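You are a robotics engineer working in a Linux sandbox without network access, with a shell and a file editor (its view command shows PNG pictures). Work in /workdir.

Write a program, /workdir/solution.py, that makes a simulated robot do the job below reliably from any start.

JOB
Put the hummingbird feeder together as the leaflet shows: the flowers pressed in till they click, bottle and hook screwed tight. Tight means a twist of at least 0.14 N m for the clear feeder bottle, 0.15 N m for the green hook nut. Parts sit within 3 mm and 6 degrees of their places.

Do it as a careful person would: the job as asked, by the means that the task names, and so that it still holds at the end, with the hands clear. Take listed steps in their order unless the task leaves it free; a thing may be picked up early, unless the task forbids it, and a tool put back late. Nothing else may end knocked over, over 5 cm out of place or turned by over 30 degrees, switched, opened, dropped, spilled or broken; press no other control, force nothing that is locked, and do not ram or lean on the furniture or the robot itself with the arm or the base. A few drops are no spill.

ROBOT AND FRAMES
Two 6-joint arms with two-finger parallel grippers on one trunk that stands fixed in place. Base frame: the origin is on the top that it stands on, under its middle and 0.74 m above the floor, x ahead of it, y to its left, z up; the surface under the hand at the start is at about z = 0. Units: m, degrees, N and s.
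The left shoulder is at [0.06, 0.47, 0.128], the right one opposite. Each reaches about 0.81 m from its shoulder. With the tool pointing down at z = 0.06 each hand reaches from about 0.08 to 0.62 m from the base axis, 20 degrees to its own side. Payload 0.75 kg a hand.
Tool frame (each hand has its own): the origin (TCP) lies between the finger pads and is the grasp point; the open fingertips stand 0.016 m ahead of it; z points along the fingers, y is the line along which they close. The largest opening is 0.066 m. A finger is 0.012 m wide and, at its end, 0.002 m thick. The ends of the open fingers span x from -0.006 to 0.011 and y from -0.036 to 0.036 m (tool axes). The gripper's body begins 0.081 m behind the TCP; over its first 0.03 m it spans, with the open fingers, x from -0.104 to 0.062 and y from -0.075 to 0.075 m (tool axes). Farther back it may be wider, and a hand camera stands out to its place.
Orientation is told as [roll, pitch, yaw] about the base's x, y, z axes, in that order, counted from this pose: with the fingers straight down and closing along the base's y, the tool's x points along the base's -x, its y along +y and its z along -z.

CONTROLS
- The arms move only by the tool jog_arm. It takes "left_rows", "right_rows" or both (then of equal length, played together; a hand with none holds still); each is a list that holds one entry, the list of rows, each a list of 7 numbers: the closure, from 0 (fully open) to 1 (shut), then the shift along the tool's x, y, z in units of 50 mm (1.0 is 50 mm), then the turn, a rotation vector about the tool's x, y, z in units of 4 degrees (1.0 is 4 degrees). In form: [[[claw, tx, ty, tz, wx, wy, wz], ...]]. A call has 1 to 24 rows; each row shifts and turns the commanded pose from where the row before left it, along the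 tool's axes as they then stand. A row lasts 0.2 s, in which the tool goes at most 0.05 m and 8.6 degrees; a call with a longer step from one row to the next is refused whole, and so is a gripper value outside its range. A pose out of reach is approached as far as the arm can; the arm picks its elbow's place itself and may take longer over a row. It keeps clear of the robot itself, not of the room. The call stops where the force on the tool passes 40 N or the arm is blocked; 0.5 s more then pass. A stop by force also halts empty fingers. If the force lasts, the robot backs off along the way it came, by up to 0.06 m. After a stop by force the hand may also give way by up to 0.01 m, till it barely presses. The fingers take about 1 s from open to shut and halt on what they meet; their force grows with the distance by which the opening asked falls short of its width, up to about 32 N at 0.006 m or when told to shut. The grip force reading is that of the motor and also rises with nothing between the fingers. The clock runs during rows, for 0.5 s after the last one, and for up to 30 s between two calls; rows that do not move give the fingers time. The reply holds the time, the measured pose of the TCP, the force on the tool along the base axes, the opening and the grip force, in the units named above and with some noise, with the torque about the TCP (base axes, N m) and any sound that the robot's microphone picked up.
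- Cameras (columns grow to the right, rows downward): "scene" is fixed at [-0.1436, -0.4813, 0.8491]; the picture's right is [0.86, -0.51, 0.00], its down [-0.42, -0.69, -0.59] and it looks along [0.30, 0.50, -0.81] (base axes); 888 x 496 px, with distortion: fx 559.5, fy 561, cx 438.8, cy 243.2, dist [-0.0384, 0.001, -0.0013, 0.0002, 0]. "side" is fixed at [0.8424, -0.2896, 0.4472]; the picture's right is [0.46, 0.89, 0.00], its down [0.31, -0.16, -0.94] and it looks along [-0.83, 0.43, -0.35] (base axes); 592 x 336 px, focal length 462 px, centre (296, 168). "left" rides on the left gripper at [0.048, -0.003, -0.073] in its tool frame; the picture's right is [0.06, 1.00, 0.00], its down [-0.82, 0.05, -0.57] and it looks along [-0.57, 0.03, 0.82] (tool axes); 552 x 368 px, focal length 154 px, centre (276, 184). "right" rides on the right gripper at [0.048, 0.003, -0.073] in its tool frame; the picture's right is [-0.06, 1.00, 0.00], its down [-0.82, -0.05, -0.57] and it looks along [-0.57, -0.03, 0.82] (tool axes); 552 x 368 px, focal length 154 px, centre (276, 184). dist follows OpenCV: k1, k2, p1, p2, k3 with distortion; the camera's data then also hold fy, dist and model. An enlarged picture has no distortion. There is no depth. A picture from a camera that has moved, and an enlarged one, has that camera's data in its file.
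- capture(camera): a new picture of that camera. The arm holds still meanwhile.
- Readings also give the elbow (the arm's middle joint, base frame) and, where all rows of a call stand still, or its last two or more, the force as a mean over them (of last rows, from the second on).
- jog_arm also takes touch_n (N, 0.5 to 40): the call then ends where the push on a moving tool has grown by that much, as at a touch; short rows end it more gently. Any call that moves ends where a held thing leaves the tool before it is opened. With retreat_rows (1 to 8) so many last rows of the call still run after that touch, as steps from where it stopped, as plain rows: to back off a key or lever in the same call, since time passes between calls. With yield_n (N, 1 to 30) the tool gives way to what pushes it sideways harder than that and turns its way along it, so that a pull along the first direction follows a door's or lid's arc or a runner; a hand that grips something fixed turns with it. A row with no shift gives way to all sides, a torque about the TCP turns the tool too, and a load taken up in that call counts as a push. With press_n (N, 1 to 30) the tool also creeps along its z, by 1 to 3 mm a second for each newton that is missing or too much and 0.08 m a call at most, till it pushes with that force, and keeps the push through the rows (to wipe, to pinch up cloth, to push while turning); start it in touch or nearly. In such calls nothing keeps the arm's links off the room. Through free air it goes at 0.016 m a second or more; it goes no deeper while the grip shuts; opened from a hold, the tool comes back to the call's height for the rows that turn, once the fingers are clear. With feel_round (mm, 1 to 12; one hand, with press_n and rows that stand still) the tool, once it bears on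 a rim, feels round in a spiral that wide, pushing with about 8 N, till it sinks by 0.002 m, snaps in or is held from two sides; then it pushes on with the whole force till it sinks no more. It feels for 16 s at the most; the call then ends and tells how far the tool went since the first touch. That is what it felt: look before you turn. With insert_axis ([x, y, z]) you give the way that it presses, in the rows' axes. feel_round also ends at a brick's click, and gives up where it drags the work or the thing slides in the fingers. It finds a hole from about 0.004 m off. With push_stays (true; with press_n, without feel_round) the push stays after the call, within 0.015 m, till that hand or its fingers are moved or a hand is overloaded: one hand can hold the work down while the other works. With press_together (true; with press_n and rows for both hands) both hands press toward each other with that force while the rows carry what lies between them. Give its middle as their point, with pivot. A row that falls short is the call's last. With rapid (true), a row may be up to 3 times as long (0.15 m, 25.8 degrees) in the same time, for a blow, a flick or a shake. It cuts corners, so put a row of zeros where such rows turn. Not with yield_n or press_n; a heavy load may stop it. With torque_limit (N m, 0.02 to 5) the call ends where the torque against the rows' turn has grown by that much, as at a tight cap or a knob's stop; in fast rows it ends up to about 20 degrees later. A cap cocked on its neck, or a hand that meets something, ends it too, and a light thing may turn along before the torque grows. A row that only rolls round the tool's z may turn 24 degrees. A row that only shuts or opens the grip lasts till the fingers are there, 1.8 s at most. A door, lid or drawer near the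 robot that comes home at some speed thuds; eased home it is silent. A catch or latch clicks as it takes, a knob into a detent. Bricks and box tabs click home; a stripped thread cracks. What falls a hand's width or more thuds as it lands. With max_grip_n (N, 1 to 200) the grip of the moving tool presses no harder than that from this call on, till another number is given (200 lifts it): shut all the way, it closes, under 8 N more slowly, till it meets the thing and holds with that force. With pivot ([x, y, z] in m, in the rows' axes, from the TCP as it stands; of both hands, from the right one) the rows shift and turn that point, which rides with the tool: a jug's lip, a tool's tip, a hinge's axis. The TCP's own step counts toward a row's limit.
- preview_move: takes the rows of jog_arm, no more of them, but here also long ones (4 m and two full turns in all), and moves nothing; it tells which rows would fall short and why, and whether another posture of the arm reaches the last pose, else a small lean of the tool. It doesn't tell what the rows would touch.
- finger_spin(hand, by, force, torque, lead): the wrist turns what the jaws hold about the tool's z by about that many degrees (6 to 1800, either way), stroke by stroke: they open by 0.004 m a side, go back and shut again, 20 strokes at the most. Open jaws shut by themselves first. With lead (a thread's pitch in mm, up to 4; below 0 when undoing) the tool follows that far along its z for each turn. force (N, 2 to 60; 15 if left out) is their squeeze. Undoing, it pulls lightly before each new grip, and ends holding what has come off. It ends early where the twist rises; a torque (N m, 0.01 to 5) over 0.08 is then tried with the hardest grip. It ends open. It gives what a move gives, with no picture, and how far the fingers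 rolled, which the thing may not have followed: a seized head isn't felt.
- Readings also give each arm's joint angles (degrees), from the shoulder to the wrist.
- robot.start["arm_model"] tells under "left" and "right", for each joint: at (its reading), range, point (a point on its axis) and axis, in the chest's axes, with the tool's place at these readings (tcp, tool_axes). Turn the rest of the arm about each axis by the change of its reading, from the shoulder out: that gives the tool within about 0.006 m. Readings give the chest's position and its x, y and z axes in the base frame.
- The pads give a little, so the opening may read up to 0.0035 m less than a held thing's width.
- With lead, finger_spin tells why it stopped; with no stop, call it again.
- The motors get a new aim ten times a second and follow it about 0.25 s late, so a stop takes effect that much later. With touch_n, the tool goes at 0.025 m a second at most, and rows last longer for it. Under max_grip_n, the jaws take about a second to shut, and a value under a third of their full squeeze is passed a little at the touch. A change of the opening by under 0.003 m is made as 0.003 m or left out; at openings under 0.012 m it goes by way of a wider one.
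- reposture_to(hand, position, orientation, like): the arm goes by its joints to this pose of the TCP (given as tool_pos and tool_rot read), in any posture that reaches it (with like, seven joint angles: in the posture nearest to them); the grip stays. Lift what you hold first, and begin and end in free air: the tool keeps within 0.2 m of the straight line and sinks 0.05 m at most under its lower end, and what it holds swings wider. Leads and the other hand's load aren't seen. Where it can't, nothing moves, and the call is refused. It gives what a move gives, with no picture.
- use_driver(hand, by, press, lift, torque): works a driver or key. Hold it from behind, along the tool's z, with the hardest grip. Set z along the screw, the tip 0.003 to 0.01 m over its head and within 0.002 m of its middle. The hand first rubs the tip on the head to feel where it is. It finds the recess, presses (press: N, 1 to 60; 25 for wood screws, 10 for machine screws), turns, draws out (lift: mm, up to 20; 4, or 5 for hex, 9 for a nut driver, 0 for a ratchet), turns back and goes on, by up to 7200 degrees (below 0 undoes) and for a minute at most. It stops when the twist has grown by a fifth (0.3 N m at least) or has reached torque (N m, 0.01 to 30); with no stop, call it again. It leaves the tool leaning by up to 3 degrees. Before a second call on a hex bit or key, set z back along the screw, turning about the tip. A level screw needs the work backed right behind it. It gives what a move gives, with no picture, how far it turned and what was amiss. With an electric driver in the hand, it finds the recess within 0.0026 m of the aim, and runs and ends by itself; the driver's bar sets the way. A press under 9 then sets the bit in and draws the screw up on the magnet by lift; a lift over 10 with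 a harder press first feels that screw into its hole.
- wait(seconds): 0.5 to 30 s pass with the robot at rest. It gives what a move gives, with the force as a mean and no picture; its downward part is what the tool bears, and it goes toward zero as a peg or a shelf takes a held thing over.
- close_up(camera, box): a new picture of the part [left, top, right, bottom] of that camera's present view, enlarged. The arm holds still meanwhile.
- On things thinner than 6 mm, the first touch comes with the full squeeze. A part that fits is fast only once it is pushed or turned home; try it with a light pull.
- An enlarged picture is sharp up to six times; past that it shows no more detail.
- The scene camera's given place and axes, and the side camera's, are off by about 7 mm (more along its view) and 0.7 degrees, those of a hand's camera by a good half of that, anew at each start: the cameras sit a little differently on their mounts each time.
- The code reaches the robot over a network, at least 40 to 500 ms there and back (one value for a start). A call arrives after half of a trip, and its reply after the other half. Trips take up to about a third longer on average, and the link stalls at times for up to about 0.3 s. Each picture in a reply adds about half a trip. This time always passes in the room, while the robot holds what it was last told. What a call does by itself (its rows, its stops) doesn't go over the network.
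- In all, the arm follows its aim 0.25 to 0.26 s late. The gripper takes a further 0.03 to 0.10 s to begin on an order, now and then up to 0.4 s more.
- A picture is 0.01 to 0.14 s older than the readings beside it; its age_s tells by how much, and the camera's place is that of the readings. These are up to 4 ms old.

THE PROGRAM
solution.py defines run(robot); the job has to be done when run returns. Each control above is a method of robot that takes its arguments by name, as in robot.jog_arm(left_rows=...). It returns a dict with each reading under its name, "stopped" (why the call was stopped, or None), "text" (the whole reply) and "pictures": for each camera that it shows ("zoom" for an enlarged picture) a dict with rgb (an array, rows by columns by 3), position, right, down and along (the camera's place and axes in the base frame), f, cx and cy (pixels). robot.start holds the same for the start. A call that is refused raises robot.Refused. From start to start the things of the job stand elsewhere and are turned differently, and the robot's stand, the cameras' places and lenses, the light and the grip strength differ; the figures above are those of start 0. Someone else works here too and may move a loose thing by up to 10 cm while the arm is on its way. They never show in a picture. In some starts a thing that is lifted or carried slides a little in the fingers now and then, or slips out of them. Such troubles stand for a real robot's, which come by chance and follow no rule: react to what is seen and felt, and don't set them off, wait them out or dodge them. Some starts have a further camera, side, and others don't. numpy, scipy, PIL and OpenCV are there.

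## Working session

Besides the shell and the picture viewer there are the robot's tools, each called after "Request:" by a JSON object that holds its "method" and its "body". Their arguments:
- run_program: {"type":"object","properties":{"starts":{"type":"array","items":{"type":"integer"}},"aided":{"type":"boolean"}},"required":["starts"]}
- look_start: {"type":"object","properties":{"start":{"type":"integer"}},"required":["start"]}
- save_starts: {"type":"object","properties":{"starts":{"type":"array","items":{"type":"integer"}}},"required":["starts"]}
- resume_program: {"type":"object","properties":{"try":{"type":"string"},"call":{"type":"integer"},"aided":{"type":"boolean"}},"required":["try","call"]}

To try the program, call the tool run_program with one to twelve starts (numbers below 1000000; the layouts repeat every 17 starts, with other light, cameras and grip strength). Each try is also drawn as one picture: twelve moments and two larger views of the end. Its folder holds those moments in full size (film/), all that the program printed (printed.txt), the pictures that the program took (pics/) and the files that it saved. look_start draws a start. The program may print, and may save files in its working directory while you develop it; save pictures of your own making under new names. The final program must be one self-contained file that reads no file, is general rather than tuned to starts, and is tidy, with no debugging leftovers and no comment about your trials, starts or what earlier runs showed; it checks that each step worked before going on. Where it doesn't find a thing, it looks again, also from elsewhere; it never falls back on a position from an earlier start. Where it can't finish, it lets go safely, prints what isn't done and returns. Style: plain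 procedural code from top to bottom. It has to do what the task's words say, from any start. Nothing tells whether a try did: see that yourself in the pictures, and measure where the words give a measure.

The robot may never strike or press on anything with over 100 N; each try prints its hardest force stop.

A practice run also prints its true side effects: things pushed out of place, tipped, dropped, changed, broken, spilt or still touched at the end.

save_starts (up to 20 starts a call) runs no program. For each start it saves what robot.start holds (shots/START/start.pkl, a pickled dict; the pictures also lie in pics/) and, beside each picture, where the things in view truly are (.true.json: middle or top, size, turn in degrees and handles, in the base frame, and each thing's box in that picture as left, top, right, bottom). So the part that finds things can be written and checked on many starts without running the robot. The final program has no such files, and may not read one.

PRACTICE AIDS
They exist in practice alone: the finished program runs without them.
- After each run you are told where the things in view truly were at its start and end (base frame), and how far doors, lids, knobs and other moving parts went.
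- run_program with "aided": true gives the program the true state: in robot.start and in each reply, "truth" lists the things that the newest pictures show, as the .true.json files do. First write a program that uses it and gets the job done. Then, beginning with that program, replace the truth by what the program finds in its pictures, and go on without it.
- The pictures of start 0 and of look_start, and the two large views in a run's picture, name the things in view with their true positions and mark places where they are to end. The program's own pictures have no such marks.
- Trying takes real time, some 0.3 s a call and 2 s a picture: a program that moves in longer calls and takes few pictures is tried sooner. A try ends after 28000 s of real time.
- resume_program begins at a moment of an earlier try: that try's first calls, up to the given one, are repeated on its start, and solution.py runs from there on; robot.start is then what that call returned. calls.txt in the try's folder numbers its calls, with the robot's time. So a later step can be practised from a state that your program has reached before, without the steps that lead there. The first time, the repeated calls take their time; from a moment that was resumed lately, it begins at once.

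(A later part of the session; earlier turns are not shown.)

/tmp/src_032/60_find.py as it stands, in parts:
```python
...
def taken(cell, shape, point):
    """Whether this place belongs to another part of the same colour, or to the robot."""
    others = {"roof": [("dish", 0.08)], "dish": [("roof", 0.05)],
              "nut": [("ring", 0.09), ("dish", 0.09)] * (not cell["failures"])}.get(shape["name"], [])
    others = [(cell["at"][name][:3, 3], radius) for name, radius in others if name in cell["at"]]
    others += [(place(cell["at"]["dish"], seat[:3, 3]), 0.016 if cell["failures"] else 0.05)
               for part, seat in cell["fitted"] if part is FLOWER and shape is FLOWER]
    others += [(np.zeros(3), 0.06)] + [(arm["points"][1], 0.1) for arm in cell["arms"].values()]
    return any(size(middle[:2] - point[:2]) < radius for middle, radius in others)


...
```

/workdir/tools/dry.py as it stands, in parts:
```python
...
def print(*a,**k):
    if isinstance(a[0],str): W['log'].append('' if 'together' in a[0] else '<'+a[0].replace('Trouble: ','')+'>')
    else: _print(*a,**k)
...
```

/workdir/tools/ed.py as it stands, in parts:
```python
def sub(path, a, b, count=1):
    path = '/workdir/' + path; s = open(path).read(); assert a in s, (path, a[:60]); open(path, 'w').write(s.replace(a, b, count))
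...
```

View /workdir/pics/a.png

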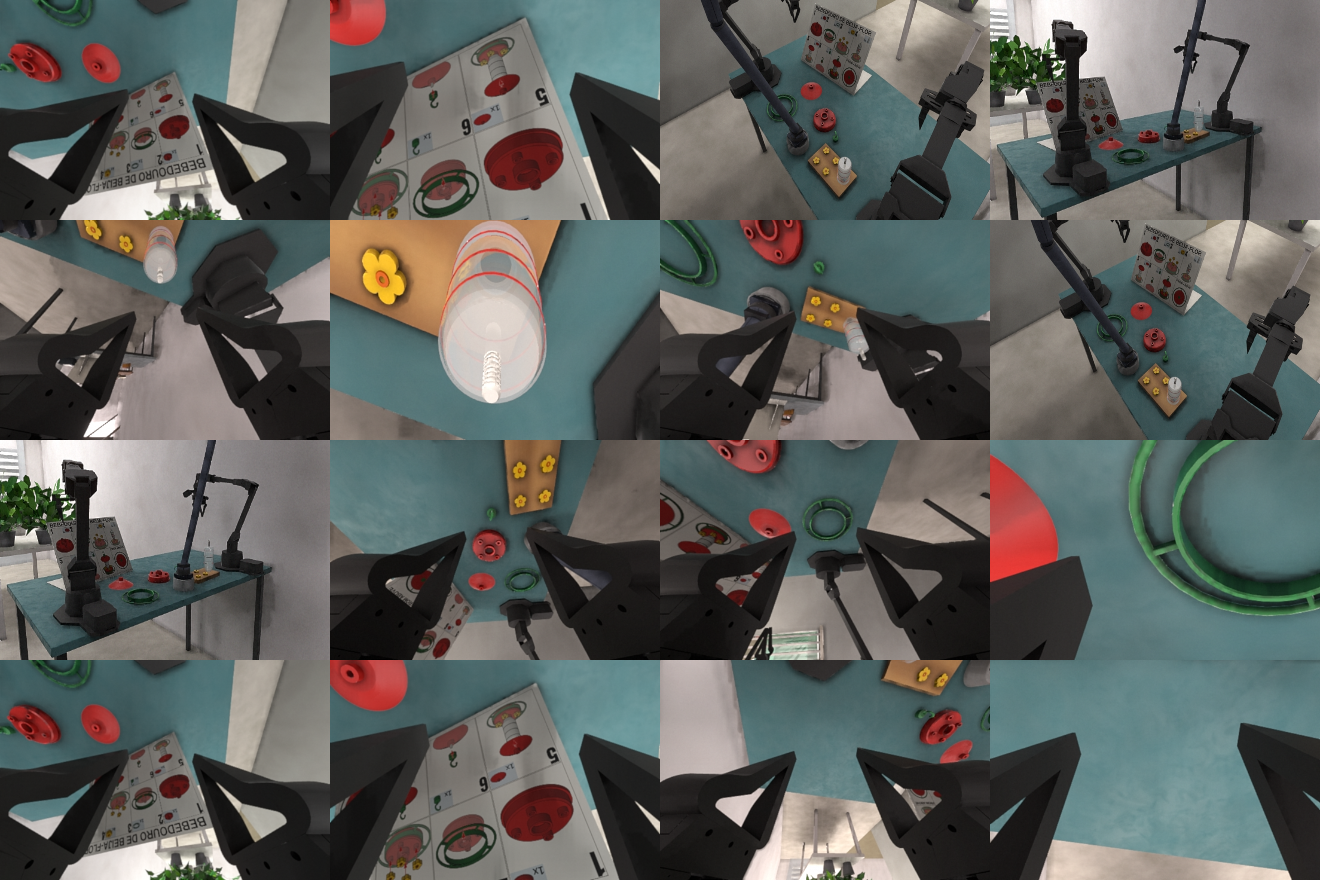

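```bash
cd /workdir && python3 - <<'EOF'
exec(open('tools/ed.py').read())
sub('src/60_find.py','''    others = {"roof": [("dish", 0.08)], "dish": [("roof", 0.05)],
              "nut": [("ring", 0.09), ("dish", 0.09)] * (not cell["failures"])}.get(shape["name"], [])
''','''    rings = [("dish" if cell["fitted"] else "ring", 0.09)] * (not cell["failures"])
    others = {"roof": [("dish", 0.08)], "dish": [("roof", 0.05)], "nut": rings}.get(shape["name"], [])
''')
EOF
tools/build.sh tools/debug.py; cat > tools/sum.sh <<'EOF'
#!/bin/bash
# usage: sum.sh runprefix -> per start: odd events and last tightening readings
cd /workdir; python3 - "$1" <<'PY'
import glob,re,sys
for d in sorted(glob.glob(f'runs/{sys.argv[1]}_*')):
    L=open(d+'/log.txt').read().split('\n'); out=[]; cur=None; ev=[]
    for l in L:
        if '== tighten' in l: cur=[]; out.append(cur)
        elif '== ' in l: cur=None
        elif cur is not None and 'ROLL' in l: cur.append(float(re.search(r'Mz (\S+)',l)[1]))
        c=l.split(' ')[0][1:]
        if 'TOUCHED' in l:
            f=[float(x) for x in l.split('[')[-1].strip(']').split()]
            if f[2]>14: ev.append(f'{c}:touch{f[2]:.0f}')
        if 'SHORT' in l: ev.append(c+':short')
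        if 'GATED' in l: ev.append(c+':gated')
        if '== press_flower' in l: ev.append(c+':press')
        if 'stopped: stopped' in l and 'torque' not in l: ev.append(c+':STOP '+l.split('hand): ')[-1][:60])
        if re.search(r'TRUTH (drying|leaflet)',l) and int(c)>14: ev.append(c+':'+l.split('TRUTH ')[1][:32])
    print(d[5:], [max(c[-2:]) for c in out if c], ' '.join(ev)[:300])
PY
EOF
chmod +x tools/sum.sh; tools/sum.sh 030; tools/sum.sh 032
```

```text
built 2124
030_start25 [0.27, 0.26] 
030_start27 [0.29, 0.24] 
030_start33 [0.22, 0.26] 
030_start34 [0.25, 0.31] 
030_start35 [0.24, 0.26] 
030_start36 [0.27, 0.27] 
030_start37 [0.29, 0.26] 
030_start39 [0.21, 0.26] 
030_start40 [0.22, 0.24] 15:leaflet [-205.  -75.  133.] yaw  178:touch14
030_start41 [0.26, 0.24] 
032_start102 [0.25, 0.24] 
032_start106 [0.22, 0.29] 
032_start108 [0.25, 0.27] 
032_start111 [0.26, 0.28] 169:STOP the force on the tool passed its limit at 50 N (the readings
```

Request:
{"method": "run_program", "body": {"starts": [111,108,114,115,116,117,118,119,120,121,122,125], "aided": true}}

```text
start 111: the program ran to its end; ended at 986 s after 538 calls; force stops 0; side effects: none; picture: runs/035_start111/film.png
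truly, at the start (base frame, m): red feeder dish middle [0.142, 0.041, 0.02], turned -97.0 degrees; green perch ring middle [0.027, 0.248, 0.006], turned -72.0 degrees; red feeder roof middle [0.241, 0.213, 0.017], turned -104.0 degrees; yellow feeder flower middle [0.02, -0.097, 0.019], turned -94.0 degrees; yellow feeder flower middle [0.015, -0.157, 0.019], turned -94.0 degrees; yellow feeder flower middle [0.08, -0.101, 0.019], turned -94.0 degrees; yellow feeder flower middle [0.075, -0.161, 0.019], turned -94.0 degrees; clear feeder bottle middle [0.04, -0.228, 0.086], turned -94.0 degrees; green hook nut middle [0.22, -0.141, 0.026], turned -67.0 degrees; leaflet middle [0.492, 0.186, 0.133], turned -92.0 degrees; drying board middle [0.045, -0.163, 0.009], turned -94.0 degrees
truly, at the end (base frame, m): red feeder dish middle [0.136, 0.016, 0.02], turned -98.0 degrees; green perch ring middle [0.136, 0.017, 0.012], turned -8.0 degrees; red feeder roof middle [0.136, 0.016, 0.159], turned -133.0 degrees; yellow feeder flower middle [0.112, 0.047, 0.036], turned -111.0 degrees; yellow feeder flower middle [0.104, -0.007, 0.036], turned -140.0 degrees; yellow feeder flower middle [0.167, 0.039, 0.036], turned -111.0 degrees; yellow feeder flower middle [0.159, -0.016, 0.036], turned -111.0 degrees; clear feeder bottle middle [0.136, 0.016, 0.108], turned -106.0 degrees; green hook nut middle [0.136, 0.016, 0.202], turned 90.0 degrees; leaflet middle [0.492, 0.186, 0.133], turned -92.0 degrees; drying board middle [0.044, -0.166, 0.009], turned -95.0 degrees
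The feeder is put together.
calls 538 views 132 clock 985.5

start 108: the program ran to its end; ended at 768 s after 549 calls; force stops 0; side effects: none; picture: runs/035_start108/film.png
truly, at the start (base frame, m): red feeder dish middle [0.148, 0.104, 0.02], turned 94.0 degrees; green perch ring middle [0.206, -0.135, 0.006], turned 110.0 degrees; red feeder roof middle [0.024, -0.123, 0.017], turned 90.0 degrees; yellow feeder flower middle [0.195, 0.227, 0.019], turned 64.0 degrees; yellow feeder flower middle [0.221, 0.281, 0.019], turned 64.0 degrees; yellow feeder flower middle [0.141, 0.254, 0.019], turned 64.0 degrees; yellow feeder flower middle [0.168, 0.308, 0.019], turned 64.0 degrees; clear feeder bottle middle [0.225, 0.356, 0.086], turned 64.0 degrees; green hook nut middle [0.066, 0.219, 0.026], turned 77.0 degrees; drying board middle [0.196, 0.298, 0.009], turned 64.0 degrees
truly, at the end (base frame, m): red feeder dish middle [0.143, 0.103, 0.02], turned 92.0 degrees; green perch ring middle [0.142, 0.103, 0.012], turned -88.0 degrees; red feeder roof middle [0.142, 0.103, 0.159], turned 76.0 degrees; yellow feeder flower middle [0.17, 0.132, 0.036], turned 64.0 degrees; yellow feeder flower middle [0.115, 0.13, 0.036], turned 30.0 degrees; yellow feeder flower middle [0.172, 0.077, 0.036], turned 59.0 degrees; yellow feeder flower middle [0.117, 0.075, 0.036], turned 45.0 degrees; clear feeder bottle middle [0.143, 0.103, 0.108], turned 22.0 degrees; green hook nut middle [0.143, 0.103, 0.202], turned 73.0 degrees; drying board middle [0.195, 0.296, 0.009], turned 63.0 degrees
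The feeder is put together.
calls 549 views 132 clock 767.9

start 114: the program ran to its end; ended at 496 s after 353 calls; force stops 0; side effects: none; picture: runs/035_start114/film.png
truly, at the start (base frame, m): red feeder dish middle [0.137, 0.058, 0.02], turned -62.0 degrees; green perch ring middle [0.035, 0.28, 0.006], turned -63.0 degrees; red feeder roof middle [0.231, 0.254, 0.017], turned -87.0 degrees; yellow feeder flower middle [0.043, -0.099, 0.019], turned -118.0 degrees; yellow feeder flower middle [0.015, -0.152, 0.019], turned -118.0 degrees; yellow feeder flower middle [0.096, -0.127, 0.019], turned -118.0 degrees; yellow feeder flower middle [0.068, -0.18, 0.019], turned -118.0 degrees; clear feeder bottle middle [0.01, -0.227, 0.086], turned -118.0 degrees; green hook nut middle [0.27, -0.091, 0.026], turned -118.0 degrees; leaflet middle [0.412, 0.262, 0.133], turned -91.0 degrees; drying board middle [0.04, -0.17, 0.009], turned -118.0 degrees
truly, at the end (base frame, m): red feeder dish middle [0.143, 0.004, 0.02], turned -53.0 degrees; green perch ring middle [0.144, 0.005, 0.012], turned -51.0 degrees; red feeder roof middle [0.231, 0.254, 0.017], turned -87.0 degrees; yellow feeder flower middle [0.137, -0.035, 0.036], turned -138.0 degrees; yellow feeder flower middle [0.148, 0.042, 0.036], turned -120.0 degrees; yellow feeder flower middle [0.181, -0.002, 0.036], turned -122.0 degrees; yellow feeder flower middle [0.104, 0.009, 0.036], turned -123.0 degrees; clear feeder bottle middle [0.143, 0.004, 0.114], turned -141.0 degrees; green hook nut middle [0.27, -0.091, 0.026], turned -118.0 degrees; leaflet middle [0.412, 0.262, 0.133], turned -91.0 degrees; drying board middle [0.04, -0.171, 0.009], turned -118.0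 degrees
Trouble: the dish is no longer where it stood.
Trouble: the dish is no longer where it stood.
Trouble: the dish is no longer where it stood.
Trouble: the dish is no longer where it stood.
Trouble: the dish is no longer where it stood.
Trouble: the dish is no longer where it stood.
Not fitted: bottle, roof, nut.
calls 353 views 117 clock 495.7

start 115: the program ran to its end; ended at 1242 s after 942 calls; force stops 0; side effects: none; picture: runs/035_start115/film.png
truly, at the start (base frame, m): red feeder dish middle [0.166, 0.007, 0.02], turned -78.0 degrees; green perch ring middle [0.039, 0.28, 0.006], turned -73.0 degrees; red feeder roof middle [0.22, 0.24, 0.017], turned -90.0 degrees; yellow feeder flower middle [0.045, -0.174, 0.019], turned -111.0 degrees; yellow feeder flower middle [0.023, -0.229, 0.019], turned -111.0 degrees; yellow feeder flower middle [0.101, -0.195, 0.019], turned -111.0 degrees; yellow feeder flower middle [0.079, -0.251, 0.019], turned -111.0 degrees; clear feeder bottle middle [0.026, -0.305, 0.086], turned -111.0 degrees; green hook nut middle [0.213, -0.095, 0.026], turned -86.0 degrees; leaflet middle [0.396, 0.167, 0.133], turned -91.0 degrees; drying board middle [0.05, -0.244, 0.009], turned -111.0 degrees
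truly, at the end (base frame, m): red feeder dish middle [0.173, -0.036, 0.02], turned -107.0 degrees; green perch ring middle [0.173, -0.035, 0.012], turned -18.0 degrees; red feeder roof middle [0.22, 0.24, 0.017], turned -90.0 degrees; yellow feeder flower middle [0.19, -0.07, 0.036], turned -163.0 degrees; yellow feeder flower middle [0.138, -0.054, 0.036], turned -146.0 degrees; yellow feeder flower middle [0.207, -0.018, 0.036], turned -155.0 degrees; yellow feeder flower middle [0.155, 0.0, 0.036], turned 77.0 degrees; clear feeder bottle middle [0.173, -0.036, 0.109], turned -98.0 degrees; green hook nut middle [0.265, -0.203, 0.026], turned -120.0 degrees; leaflet middle [0.396, 0.167, 0.133], turned -91.0 degrees; drying board middle [0.049, -0.243, 0.009], turned -112.0 degrees
Trouble: the bottle was not found.
Trouble: the bottle is not in the hand as it was gripped.
Trouble: the bottle is not on the feeder.
Trouble: the bottle is no longer where it stood.
Trouble: the bottle was not found.
Trouble: the bottle was not found.
Not fitted: bottle, roof, nut.
calls 942 views 499 clock 1242.2

start 116: the program ran to its end; ended at 912 s after 633 calls; force stops 0; side effects: none; picture: runs/035_start116/film.png
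truly, at the start (base frame, m): red feeder dish middle [0.138, 0.033, 0.02], turned -96.0 degrees; green perch ring middle [0.044, 0.272, 0.006], turned -71.0 degrees; red feeder roof middle [0.255, 0.271, 0.017], turned -53.0 degrees; yellow feeder flower middle [0.025, -0.187, 0.019], turned -82.0 degrees; yellow feeder flower middle [0.033, -0.247, 0.019], turned -82.0 degrees; yellow feeder flower middle [0.084, -0.179, 0.019], turned -82.0 degrees; yellow feeder flower middle [0.092, -0.239, 0.019], turned -82.0 degrees; clear feeder bottle middle [0.072, -0.311, 0.086], turned -82.0 degrees; green hook nut middle [0.281, 0.0, 0.026], turned -59.0 degrees; leaflet middle [0.471, 0.283, 0.133], turned -92.0 degrees; drying board middle [0.063, -0.247, 0.009], turned -82.0 degrees
truly, at the end (base frame, m): red feeder dish middle [0.133, 0.033, 0.02], turned -109.0 degrees; green perch ring middle [0.133, 0.033, 0.012], turned -30.0 degrees; red feeder roof middle [0.133, 0.032, 0.159], turned -87.0 degrees; yellow feeder flower middle [0.099, 0.015, 0.036], turned -62.0 degrees; yellow feeder flower middle [0.15, -0.003, 0.036], turned -106.0 degrees; yellow feeder flower middle [0.116, 0.068, 0.036], turned -137.0 degrees; yellow feeder flower middle [0.169, 0.05, 0.036], turned -42.0 degrees; clear feeder bottle middle [0.133, 0.033, 0.108], turned -144.0 degrees; green hook nut middle [0.133, 0.033, 0.202], turned 50.0 degrees; leaflet middle [0.471, 0.283, 0.133], turned -92.0 degrees; drying board middle [0.063, -0.246, 0.009], turned -83.0 degrees
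Trouble: the left arm was stopped on its way.
Trouble: the ring is not on the feeder.
Trouble: the left arm was stopped on its way.
Trouble: the right arm was stopped on its way.
The feeder is put together.
calls 633 views 168 clock 912.2

start 117: the program ran to its end; ended at 776 s after 524 calls; force stops 0; side effects: none; picture: runs/035_start117/film.png
truly, at the start (base frame, m): red feeder dish middle [0.142, 0.049, 0.02], turned -101.0 degrees; green perch ring middle [0.032, 0.241, 0.006], turned -72.0 degrees; red feeder roof middle [0.234, 0.206, 0.017], turned -95.0 degrees; yellow feeder flower middle [0.05, -0.174, 0.019], turned -83.0 degrees; yellow feeder flower middle [0.057, -0.234, 0.019], turned -83.0 degrees; yellow feeder flower middle [0.109, -0.167, 0.019], turned -83.0 degrees; yellow feeder flower middle [0.116, -0.227, 0.019], turned -83.0 degrees; clear feeder bottle middle [0.095, -0.299, 0.086], turned -83.0 degrees; green hook nut middle [0.247, -0.156, 0.026], turned -109.0 degrees; leaflet middle [0.466, 0.207, 0.133], turned -85.0 degrees; drying board middle [0.087, -0.235, 0.009], turned -83.0 degrees
truly, at the end (base frame, m): red feeder dish middle [0.142, 0.03, 0.02], turned -113.0 degrees; green perch ring middle [0.142, 0.031, 0.012], turned -112.0 degrees; red feeder roof middle [0.142, 0.031, 0.159], turned -121.0 degrees; yellow feeder flower middle [0.178, 0.044, 0.036], turned -112.0 degrees; yellow feeder flower middle [0.128, 0.066, 0.036], turned -19.0 degrees; yellow feeder flower middle [0.157, -0.007, 0.036], turned -95.0 degrees; yellow feeder flower middle [0.105, 0.014, 0.036], turned -124.0 degrees; clear feeder bottle middle [0.142, 0.03, 0.108], turned -100.0 degrees; green hook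 nut middle [0.142, 0.03, 0.202], turned 58.0 degrees; leaflet middle [0.466, 0.207, 0.133], turned -85.0 degrees; drying board middle [0.088, -0.239, 0.009], turned -81.0 degrees
The feeder is put together.
calls 524 views 129 clock 776.1

start 118: the program ran to its end; ended at 915 s after 540 calls; force stops 0; side effects: none; picture: runs/035_start118/film.png
truly, at the start (base frame, m): red feeder dish middle [0.175, 0.052, 0.02], turned -72.0 degrees; green perch ring middle [0.041, 0.277, 0.006], turned -65.0 degrees; red feeder roof middle [0.239, 0.239, 0.017], turned -103.0 degrees; yellow feeder flower middle [0.021, -0.122, 0.019], turned -87.0 degrees; yellow feeder flower middle [0.024, -0.182, 0.019], turned -87.0 degrees; yellow feeder flower middle [0.081, -0.119, 0.019], turned -87.0 degrees; yellow feeder flower middle [0.084, -0.179, 0.019], turned -87.0 degrees; clear feeder bottle middle [0.057, -0.25, 0.086], turned -87.0 degrees; green hook nut middle [0.201, -0.174, 0.026], turned -122.0 degrees; leaflet middle [0.435, 0.145, 0.133], turned -92.0 degrees; drying board middle [0.054, -0.185, 0.009], turned -87.0 degrees
truly, at the end (base frame, m): red feeder dish middle [0.157, 0.026, 0.02], turned -83.0 degrees; green perch ring middle [0.157, 0.027, 0.012], turned 8.0 degrees; red feeder roof middle [0.157, 0.026, 0.159], turned -102.0 degrees; yellow feeder flower middle [0.18, 0.056, 0.036], turned -109.0 degrees; yellow feeder flower middle [0.125, 0.049, 0.036], turned -155.0 degrees; yellow feeder flower middle [0.187, 0.001, 0.036], turned -109.0 degrees; yellow feeder flower middle [0.133, -0.006, 0.036], turned -110.0 degrees; clear feeder bottle middle [0.157, 0.026, 0.108], turned -143.0 degrees; green hook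 nut middle [0.157, 0.026, 0.202], turned 41.0 degrees; leaflet middle [0.435, 0.145, 0.133], turned -92.0 degrees; drying board middle [0.053, -0.185, 0.009], turned -87.0 degrees
The feeder is put together.
calls 540 views 131 clock 915.1

start 119: the program ran to its end; ended at 731 s after 500 calls; force stops 0; side effects: none; picture: runs/035_start119/film.png
truly, at the start (base frame, m): red feeder dish middle [0.17, 0.015, 0.02], turned -99.0 degrees; green perch ring middle [0.043, 0.22, 0.006], turned -77.0 degrees; red feeder roof middle [0.229, 0.209, 0.017], turned -92.0 degrees; yellow feeder flower middle [0.016, -0.122, 0.019], turned -85.0 degrees; yellow feeder flower middle [0.021, -0.182, 0.019], turned -85.0 degrees; yellow feeder flower middle [0.075, -0.117, 0.019], turned -85.0 degrees; yellow feeder flower middle [0.081, -0.177, 0.019], turned -85.0 degrees; clear feeder bottle middle [0.057, -0.248, 0.086], turned -85.0 degrees; green hook nut middle [0.15, -0.093, 0.026], turned -113.0 degrees; leaflet middle [0.449, 0.256, 0.133], turned -80.0 degrees; drying board middle [0.051, -0.183, 0.009], turned -85.0 degrees
truly, at the end (base frame, m): red feeder dish middle [0.166, 0.011, 0.02], turned -117.0 degrees; green perch ring middle [0.166, 0.012, 0.012], turned -116.0 degrees; red feeder roof middle [0.166, 0.011, 0.159], turned -105.0 degrees; yellow feeder flower middle [0.203, 0.022, 0.036], turned -131.0 degrees; yellow feeder flower middle [0.155, 0.047, 0.036], turned -71.0 degrees; yellow feeder flower middle [0.178, -0.027, 0.036], turned -98.0 degrees; yellow feeder flower middle [0.129, -0.002, 0.036], turned -116.0 degrees; clear feeder bottle middle [0.166, 0.011, 0.108], turned -110.0 degrees; green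 hook nut middle [0.166, 0.011, 0.202], turned 33.0 degrees; leaflet middle [0.449, 0.256, 0.133], turned -80.0 degrees; drying board middle [0.051, -0.186, 0.009], turned -86.0 degrees
The feeder is put together.
calls 500 views 127 clock 730.7

start 120: the program ran to its end; ended at 865 s after 481 calls; force stops 0; side effects: none; picture: runs/035_start120/film.png
truly, at the start (base frame, m): red feeder dish middle [0.168, -0.068, 0.02], turned -108.0 degrees; green perch ring middle [0.031, 0.204, 0.006], turned -67.0 degrees; red feeder roof middle [0.225, 0.152, 0.017], turned -92.0 degrees; yellow feeder flower middle [0.076, -0.194, 0.019], turned -93.0 degrees; yellow feeder flower middle [0.072, -0.254, 0.019], turned -93.0 degrees; yellow feeder flower middle [0.135, -0.197, 0.019], turned -93.0 degrees; yellow feeder flower middle [0.132, -0.257, 0.019], turned -93.0 degrees; clear feeder bottle middle [0.098, -0.324, 0.086], turned -93.0 degrees; green hook nut middle [0.271, -0.21, 0.026], turned -69.0 degrees; leaflet middle [0.413, 0.161, 0.133], turned -86.0 degrees; drying board middle [0.102, -0.259, 0.009], turned -93.0 degrees
truly, at the end (base frame, m): red feeder dish middle [0.168, -0.069, 0.02], turned -114.0 degrees; green perch ring middle [0.168, -0.068, 0.012], turned -24.0 degrees; red feeder roof middle [0.168, -0.069, 0.159], turned -88.0 degrees; yellow feeder flower middle [0.204, -0.055, 0.036], turned -123.0 degrees; yellow feeder flower middle [0.154, -0.033, 0.036], turned -112.0 degrees; yellow feeder flower middle [0.181, -0.106, 0.036], turned -110.0 degrees; yellow feeder flower middle [0.131, -0.083, 0.036], turned -126.0 degrees; clear feeder bottle middle [0.168, -0.069, 0.108], turned -85.0 degrees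; green hook nut middle [0.168, -0.069, 0.202], turned 83.0 degrees; leaflet middle [0.413, 0.161, 0.133], turned -86.0 degrees; drying board middle [0.104, -0.259, 0.009], turned -95.0 degrees
The feeder is put together.
calls 481 views 125 clock 865.1

start 121: the program ran to its end; ended at 772 s after 519 calls; force stops 0; side effects: none; picture: runs/035_start121/film.png
truly, at the start (base frame, m): red feeder dish middle [0.147, 0.049, 0.02], turned -66.0 degrees; green perch ring middle [0.046, 0.259, 0.006], turned -74.0 degrees; red feeder roof middle [0.239, 0.283, 0.017], turned -106.0 degrees; yellow feeder flower middle [0.005, -0.187, 0.019], turned -89.0 degrees; yellow feeder flower middle [0.005, -0.247, 0.019], turned -89.0 degrees; yellow feeder flower middle [0.065, -0.186, 0.019], turned -89.0 degrees; yellow feeder flower middle [0.065, -0.246, 0.019], turned -89.0 degrees; clear feeder bottle middle [0.036, -0.316, 0.086], turned -89.0 degrees; green hook nut middle [0.133, -0.066, 0.026], turned -118.0 degrees; leaflet middle [0.455, 0.188, 0.133], turned -85.0 degrees; drying board middle [0.035, -0.251, 0.009], turned -89.0 degrees
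truly, at the end (base frame, m): red feeder dish middle [0.136, 0.013, 0.02], turned -81.0 degrees; green perch ring middle [0.135, 0.014, 0.012], turned -80.0 degrees; red feeder roof middle [0.136, 0.013, 0.159], turned 180.0 degrees; yellow feeder flower middle [0.158, 0.044, 0.036], turned -125.0 degrees; yellow feeder flower middle [0.103, 0.035, 0.036], turned -152.0 degrees; yellow feeder flower middle [0.167, -0.01, 0.036], turned -107.0 degrees; yellow feeder flower middle [0.113, -0.019, 0.036], turned -108.0 degrees; clear feeder bottle middle [0.136, 0.013, 0.108], turned -152.0 degrees; green hook nut middle [0.135, 0.013, 0.202], turned 44.0 degrees; leaflet middle [0.455, 0.188, 0.133], turned -85.0 degrees; drying board middle [0.034, -0.251, 0.009], turned -89.0 degrees
The feeder is put together.
calls 519 views 136 clock 771.7

start 122: the program ran to its end; ended at 830 s after 573 calls; force stops 0; side effects: none; picture: runs/035_start122/film.png
truly, at the start (base frame, m): red feeder dish middle [0.161, 0.043, 0.02], turned -57.0 degrees; green perch ring middle [0.073, 0.274, 0.006], turned -90.0 degrees; red feeder roof middle [0.266, 0.251, 0.017], turned -89.0 degrees; yellow feeder flower middle [0.008, -0.168, 0.019], turned -84.0 degrees; yellow feeder flower middle [0.014, -0.228, 0.019], turned -84.0 degrees; yellow feeder flower middle [0.068, -0.162, 0.019], turned -84.0 degrees; yellow feeder flower middle [0.074, -0.222, 0.019], turned -84.0 degrees; clear feeder bottle middle [0.051, -0.293, 0.086], turned -84.0 degrees; green hook nut middle [0.196, -0.111, 0.026], turned -83.0 degrees; drying board middle [0.045, -0.229, 0.009], turned -84.0 degrees; leaflet middle [0.471, 0.346, 0.133], turned -86.0 degrees
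truly, at the end (base frame, m): red feeder dish middle [0.156, 0.021, 0.02], turned -71.0 degrees; green perch ring middle [0.156, 0.021, 0.012], turned -71.0 degrees; red feeder roof middle [0.157, 0.021, 0.159], turned -110.0 degrees; yellow feeder flower middle [0.121, 0.037, 0.036], turned -114.0 degrees; yellow feeder flower middle [0.174, 0.057, 0.036], turned 10.0 degrees; yellow feeder flower middle [0.139, -0.015, 0.036], turned -113.0 degrees; yellow feeder flower middle [0.191, 0.004, 0.036], turned -97.0 degrees; clear feeder bottle middle [0.156, 0.021, 0.108], turned -136.0 degrees; green hook nut middle [0.156, 0.021, 0.202], turned 73.0 degrees; leaflet middle [0.471, 0.346, 0.133], turned -86.0 degrees; drying board middle [0.045, -0.229, 0.009], turned -84.0 degrees
The feeder is put together.
calls 573 views 144 clock 829.9

start 125: the program ran to its end; ended at 713 s after 490 calls; force stops 0; side effects: none; picture: runs/035_start125/film.png
truly, at the start (base frame, m): red feeder dish middle [0.148, 0.104, 0.02], turned 94.0 degrees; green perch ring middle [0.206, -0.135, 0.006], turned 110.0 degrees; red feeder roof middle [0.024, -0.123, 0.017], turned 90.0 degrees; yellow feeder flower middle [0.195, 0.227, 0.019], turned 64.0 degrees; yellow feeder flower middle [0.221, 0.281, 0.019], turned 64.0 degrees; yellow feeder flower middle [0.141, 0.254, 0.019], turned 64.0 degrees; yellow feeder flower middle [0.168, 0.308, 0.019], turned 64.0 degrees; clear feeder bottle middle [0.225, 0.356, 0.086], turned 64.0 degrees; green hook nut middle [0.066, 0.219, 0.026], turned 77.0 degrees; drying board middle [0.196, 0.298, 0.009], turned 64.0 degrees
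truly, at the end (base frame, m): red feeder dish middle [0.148, 0.109, 0.02], turned 85.0 degrees; green perch ring middle [0.148, 0.109, 0.012], turned -95.0 degrees; red feeder roof middle [0.148, 0.109, 0.159], turned 64.0 degrees; yellow feeder flower middle [0.178, 0.135, 0.036], turned 43.0 degrees; yellow feeder flower middle [0.124, 0.139, 0.036], turned 22.0 degrees; yellow feeder flower middle [0.174, 0.08, 0.036], turned 52.0 degrees; yellow feeder flower middle [0.119, 0.084, 0.036], turned 37.0 degrees; clear feeder bottle middle [0.148, 0.109, 0.108], turned 13.0 degrees; green hook nut middle [0.148, 0.109, 0.202], turned 42.0 degrees; drying board middle [0.196, 0.301, 0.009], turned 63.0 degrees
The feeder is put together.
calls 490 views 124 clock 712.9
```

```bash
cd /workdir; tools/sum.sh 035; n=$(grep -n 'TROUBLE' runs/035_start114/log.txt | head -1 | cut -d: -f1); sed -n "$((n-24)),$((n+14))p" runs/035_start114/log.txt | sed 's/  */ /g' | cut -c1-150
```

```text
035_start108 [0.24, 0.25] 
035_start111 [0.26, 0.26] 
035_start114 [] 286:gated 295:gated 299:gated 303:gated 304:gated 312:STOP the held thing left the tool; the commanded pose is now the 
035_start115 [] 
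035_start116 [0.26, 0.26] 96:STOP the held thing left the tool; the commanded pose is now the  149:STOP the held thing left the tool; the commanded pose is now the  522:STOP the held thing left the tool; the commanded pose is now the 
035_start117 [0.25, 0.26] 
035_start118 [0.26, 0.3] 65:touch18
035_start119 [0.24, 0.33] 
035_start120 [0.25, 0.25] 
035_start121 [0.27, 0.26] 
035_start122 [0.26, 0.26] 
035_start125 [0.24, 0.27] 
[313 403s] SLIDE bottle False [0. 0. 0.] [0. 0. 0.] w 1.4 check_both
[314 403s] v100 fit bottle 0.27 moved [-2.1 -3.7 0.7] [-2. 0.9 0.2] at [143.6 13. 70.5] tilt 3.3
[314 403s] v100 fit bottle 0.29 moved [ 0.7 -1. 0. ] [-0.5 -0.4 0.1] at [142.9 7.7 67.4] tilt 5.2
[314 403s] SLIDE bottle False [0. 0. 0.] [0. 0. 0.] w 1.4 check_both
[315 403s] v101 fit bottle 0.20 moved [-1.9 -3.2 0.6] [-1.8 0.7 0.2] at [143.8 13.5 70.4] tilt 3.0
[315 403s] v101 fit bottle 0.34 moved [-0.6 -1.1 1. ] [-0.9 0.3 -0.3] at [141.2 6.9 64.6] tilt 6.0
[315 403s] v101 fit bottle 0.57 moved [-0.2 0.5 0. ] [ 0.2 -0. -0. ] at [136. -1.6 72. ] tilt 13.9
[315 403s] v101 fit bottle 0.19 moved [-0.3 -0.3 0.6] [-0.6 0.5 0.3] at [148.6 38.5 72.2] tilt 13.7
[315 403s] v101 fit bottle 0.37 moved [ 0.2 -0.3 0. ] [ 0. 0.1 -0. ] at [143. 5. 57.7] tilt 5.3
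[315 403s] v101 fit bottle 0.59 moved [ 0.8 -1. 0.2] [-0.6 -0.5 0.2] at [138.7 -6.5 58.5] tilt 14.1
[315 403s] v101 fit bottle 0.22 moved [ 2.2 1. -0.1] [ 0.7 -1.1 -0.3] at [160. 40. 57.7] tilt 13.5
[315 403s] v101 fit bottle 0.40 moved [ 0.2 -0.3 -1.5] [ 0. -0.4 0. ] at [141.6 8.3 41.6] tilt 3.3
[315 403s] v101 fit bottle 0.49 moved [-1.2 -1. -0.9] [-0.6 0.4 -0.1] at [134.4 -8.4 48.1] tilt 16.1
[315 403s] v101 fit bottle 0.22 moved [-0.8 0.1 -2.4] [-0.1 0.2 0.2] at [153.1 36.7 45.9] tilt 9.7
[315 403s] v101 fit bottle 0.39 moved [-0. -0.2 -0.3] [-0.2 -0. 0. ] at [140. 6.5 34.9] tilt 5.3
[315 403s] v101 fit bottle 0.54 moved [-1.3 -2.3 1. ] [-0.9 0.6 -0.1] at [134.2 -8.2 43.4] tilt 15.3
[315 403s] v101 fit bottle 0.23 moved [-0.3 -1.3 -1. ] [-0.4 0.1 0.1] at [154.4 36.2 35.6] tilt 11.4
[315 403s] SLIDE bottle True [-24.2 2.6 11. ] [ -2.6 -13.1 -0.8] w 1.4 check_both
[315 403s] v99 fit dish 0.43 moved [-0.8 -3.5 -2.1] [-0.6 0.1 -0.7] at [145.5 15.2 36.2] tilt 1.5
[315 403s] v99 fit dish 0.33 moved [-7.6 6. -2.4] [ 0.1 -0.5 -0.3] at [138.7 24.6 35.9] tilt 0.6
[315 403s] v99 fit dish 0.86 moved [-0.2 -1.9 0.1] [0.1 0.4 1.3] at [141.2 8.7 0.1] tilt 0.4
[316 403s] v102 fit dish 0.31 moved [-0.3 -3.3 -3.7] [-0.3 1. -0.3] at [146. 15.3 34.5] tilt 2.4
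[316 403s] v102 fit dish 0.32 moved [-4.6 8.5 1.5] [-0.4 0.2 0.2] at [141.7 27.2 39.8] tilt 0.4
[316 403s] v102 fit dish 0.84 moved [ 0.2 1.1 -0.4] [0.2 0.2 0. ] at [141.6 8.7 -0.4] tilt 0.3
[316 403s] !! TROUBLE in put_bottle the dish is no longer where it stood
[316 403s] == recover 
[316 403s] == get_clear 
[318 412s] sink:ease went 0.0 -0.3 0.0 tilt 0.1 F 1 2 -2 Mz -0.01 | play 0.02 -0.01 0.02 -0.03 -0.10 0.02 | tau 0.09 -1.00 -0.12 0.03 0.53 -0.01 w 1.4
[318 412s] == let_go right
[320 416s] == put_bottle 
[321 416s] v103 fit dish 0.36 moved [-3.3 -3.7 -6.8] [-0.2 -0.8 0.2] at [143.1 14.9 31.5] tilt 0.6
[321 416s] v103 fit dish 0.35 moved [-6.6 1.9 3.2] [0.5 0.6 0.1] at [139.8 20.5 41.5] tilt 0.7
[321 416s] v103 fit dish 0.79 moved [-1.4 0.2 -1.2] [ 0.2 -0.8 1.4] at [142.9 7.8 -1.2] tilt 0.8
[323 422s] v104 fit dish 0.33 moved [-3.8 -0.7 0.8] [0.1 0.2 1.7] at [142.5 17.9 39. ] tilt 1.6
[323 422s] v104 fit dish 0.35 moved [-5.7 0.8 1.2] [ 0.7 0.6 -0.2] at [140.6 19.4 39.5] tilt 0.9
[323 422s] v104 fit dish 0.79 moved [-1.1 0.4 -0.7] [ 0.2 -0.7 0.1] at [143.2 8. -0.7] tilt 0.7
[325 426s] v105 fit dish 0.32 moved [-1.7 -3.6 -7.8] [-0.1 -0.1 -1.1] at [144.6 15.1 30.5] tilt 1.3
[325 426s] v105 fit dish 0.32 moved [-5.8 0.3 3.1] [-0.1 -0.3 -0.6] at [140.5 18.9 41.3] tilt 0.3
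[325 426s] v105 fit dish 0.60 moved [-1. 0.4 -0.9] [ 0.2 -0.4 1.2] at [143.4 8. -0.9] tilt 0.4
```

```bash
cd /workdir; wc -l src/*; ls runs | tail -20
```

```text
  106 src/00_head.py
  116 src/10_models.py
  282 src/20_vision.py
  277 src/30_motion.py
  108 src/40_eye.py
  209 src/50_plan.py
  209 src/60_find.py
  339 src/65_handle.py
  354 src/70_steps.py
 2000 total
031_start112
031_start113
032_start102
032_start106
032_start108
032_start111
033_start106
034_start108
035_start108
035_start111
035_start114
035_start115
035_start116
035_start117
035_start118
035_start119
035_start120
035_start121
035_start122
035_start125
```

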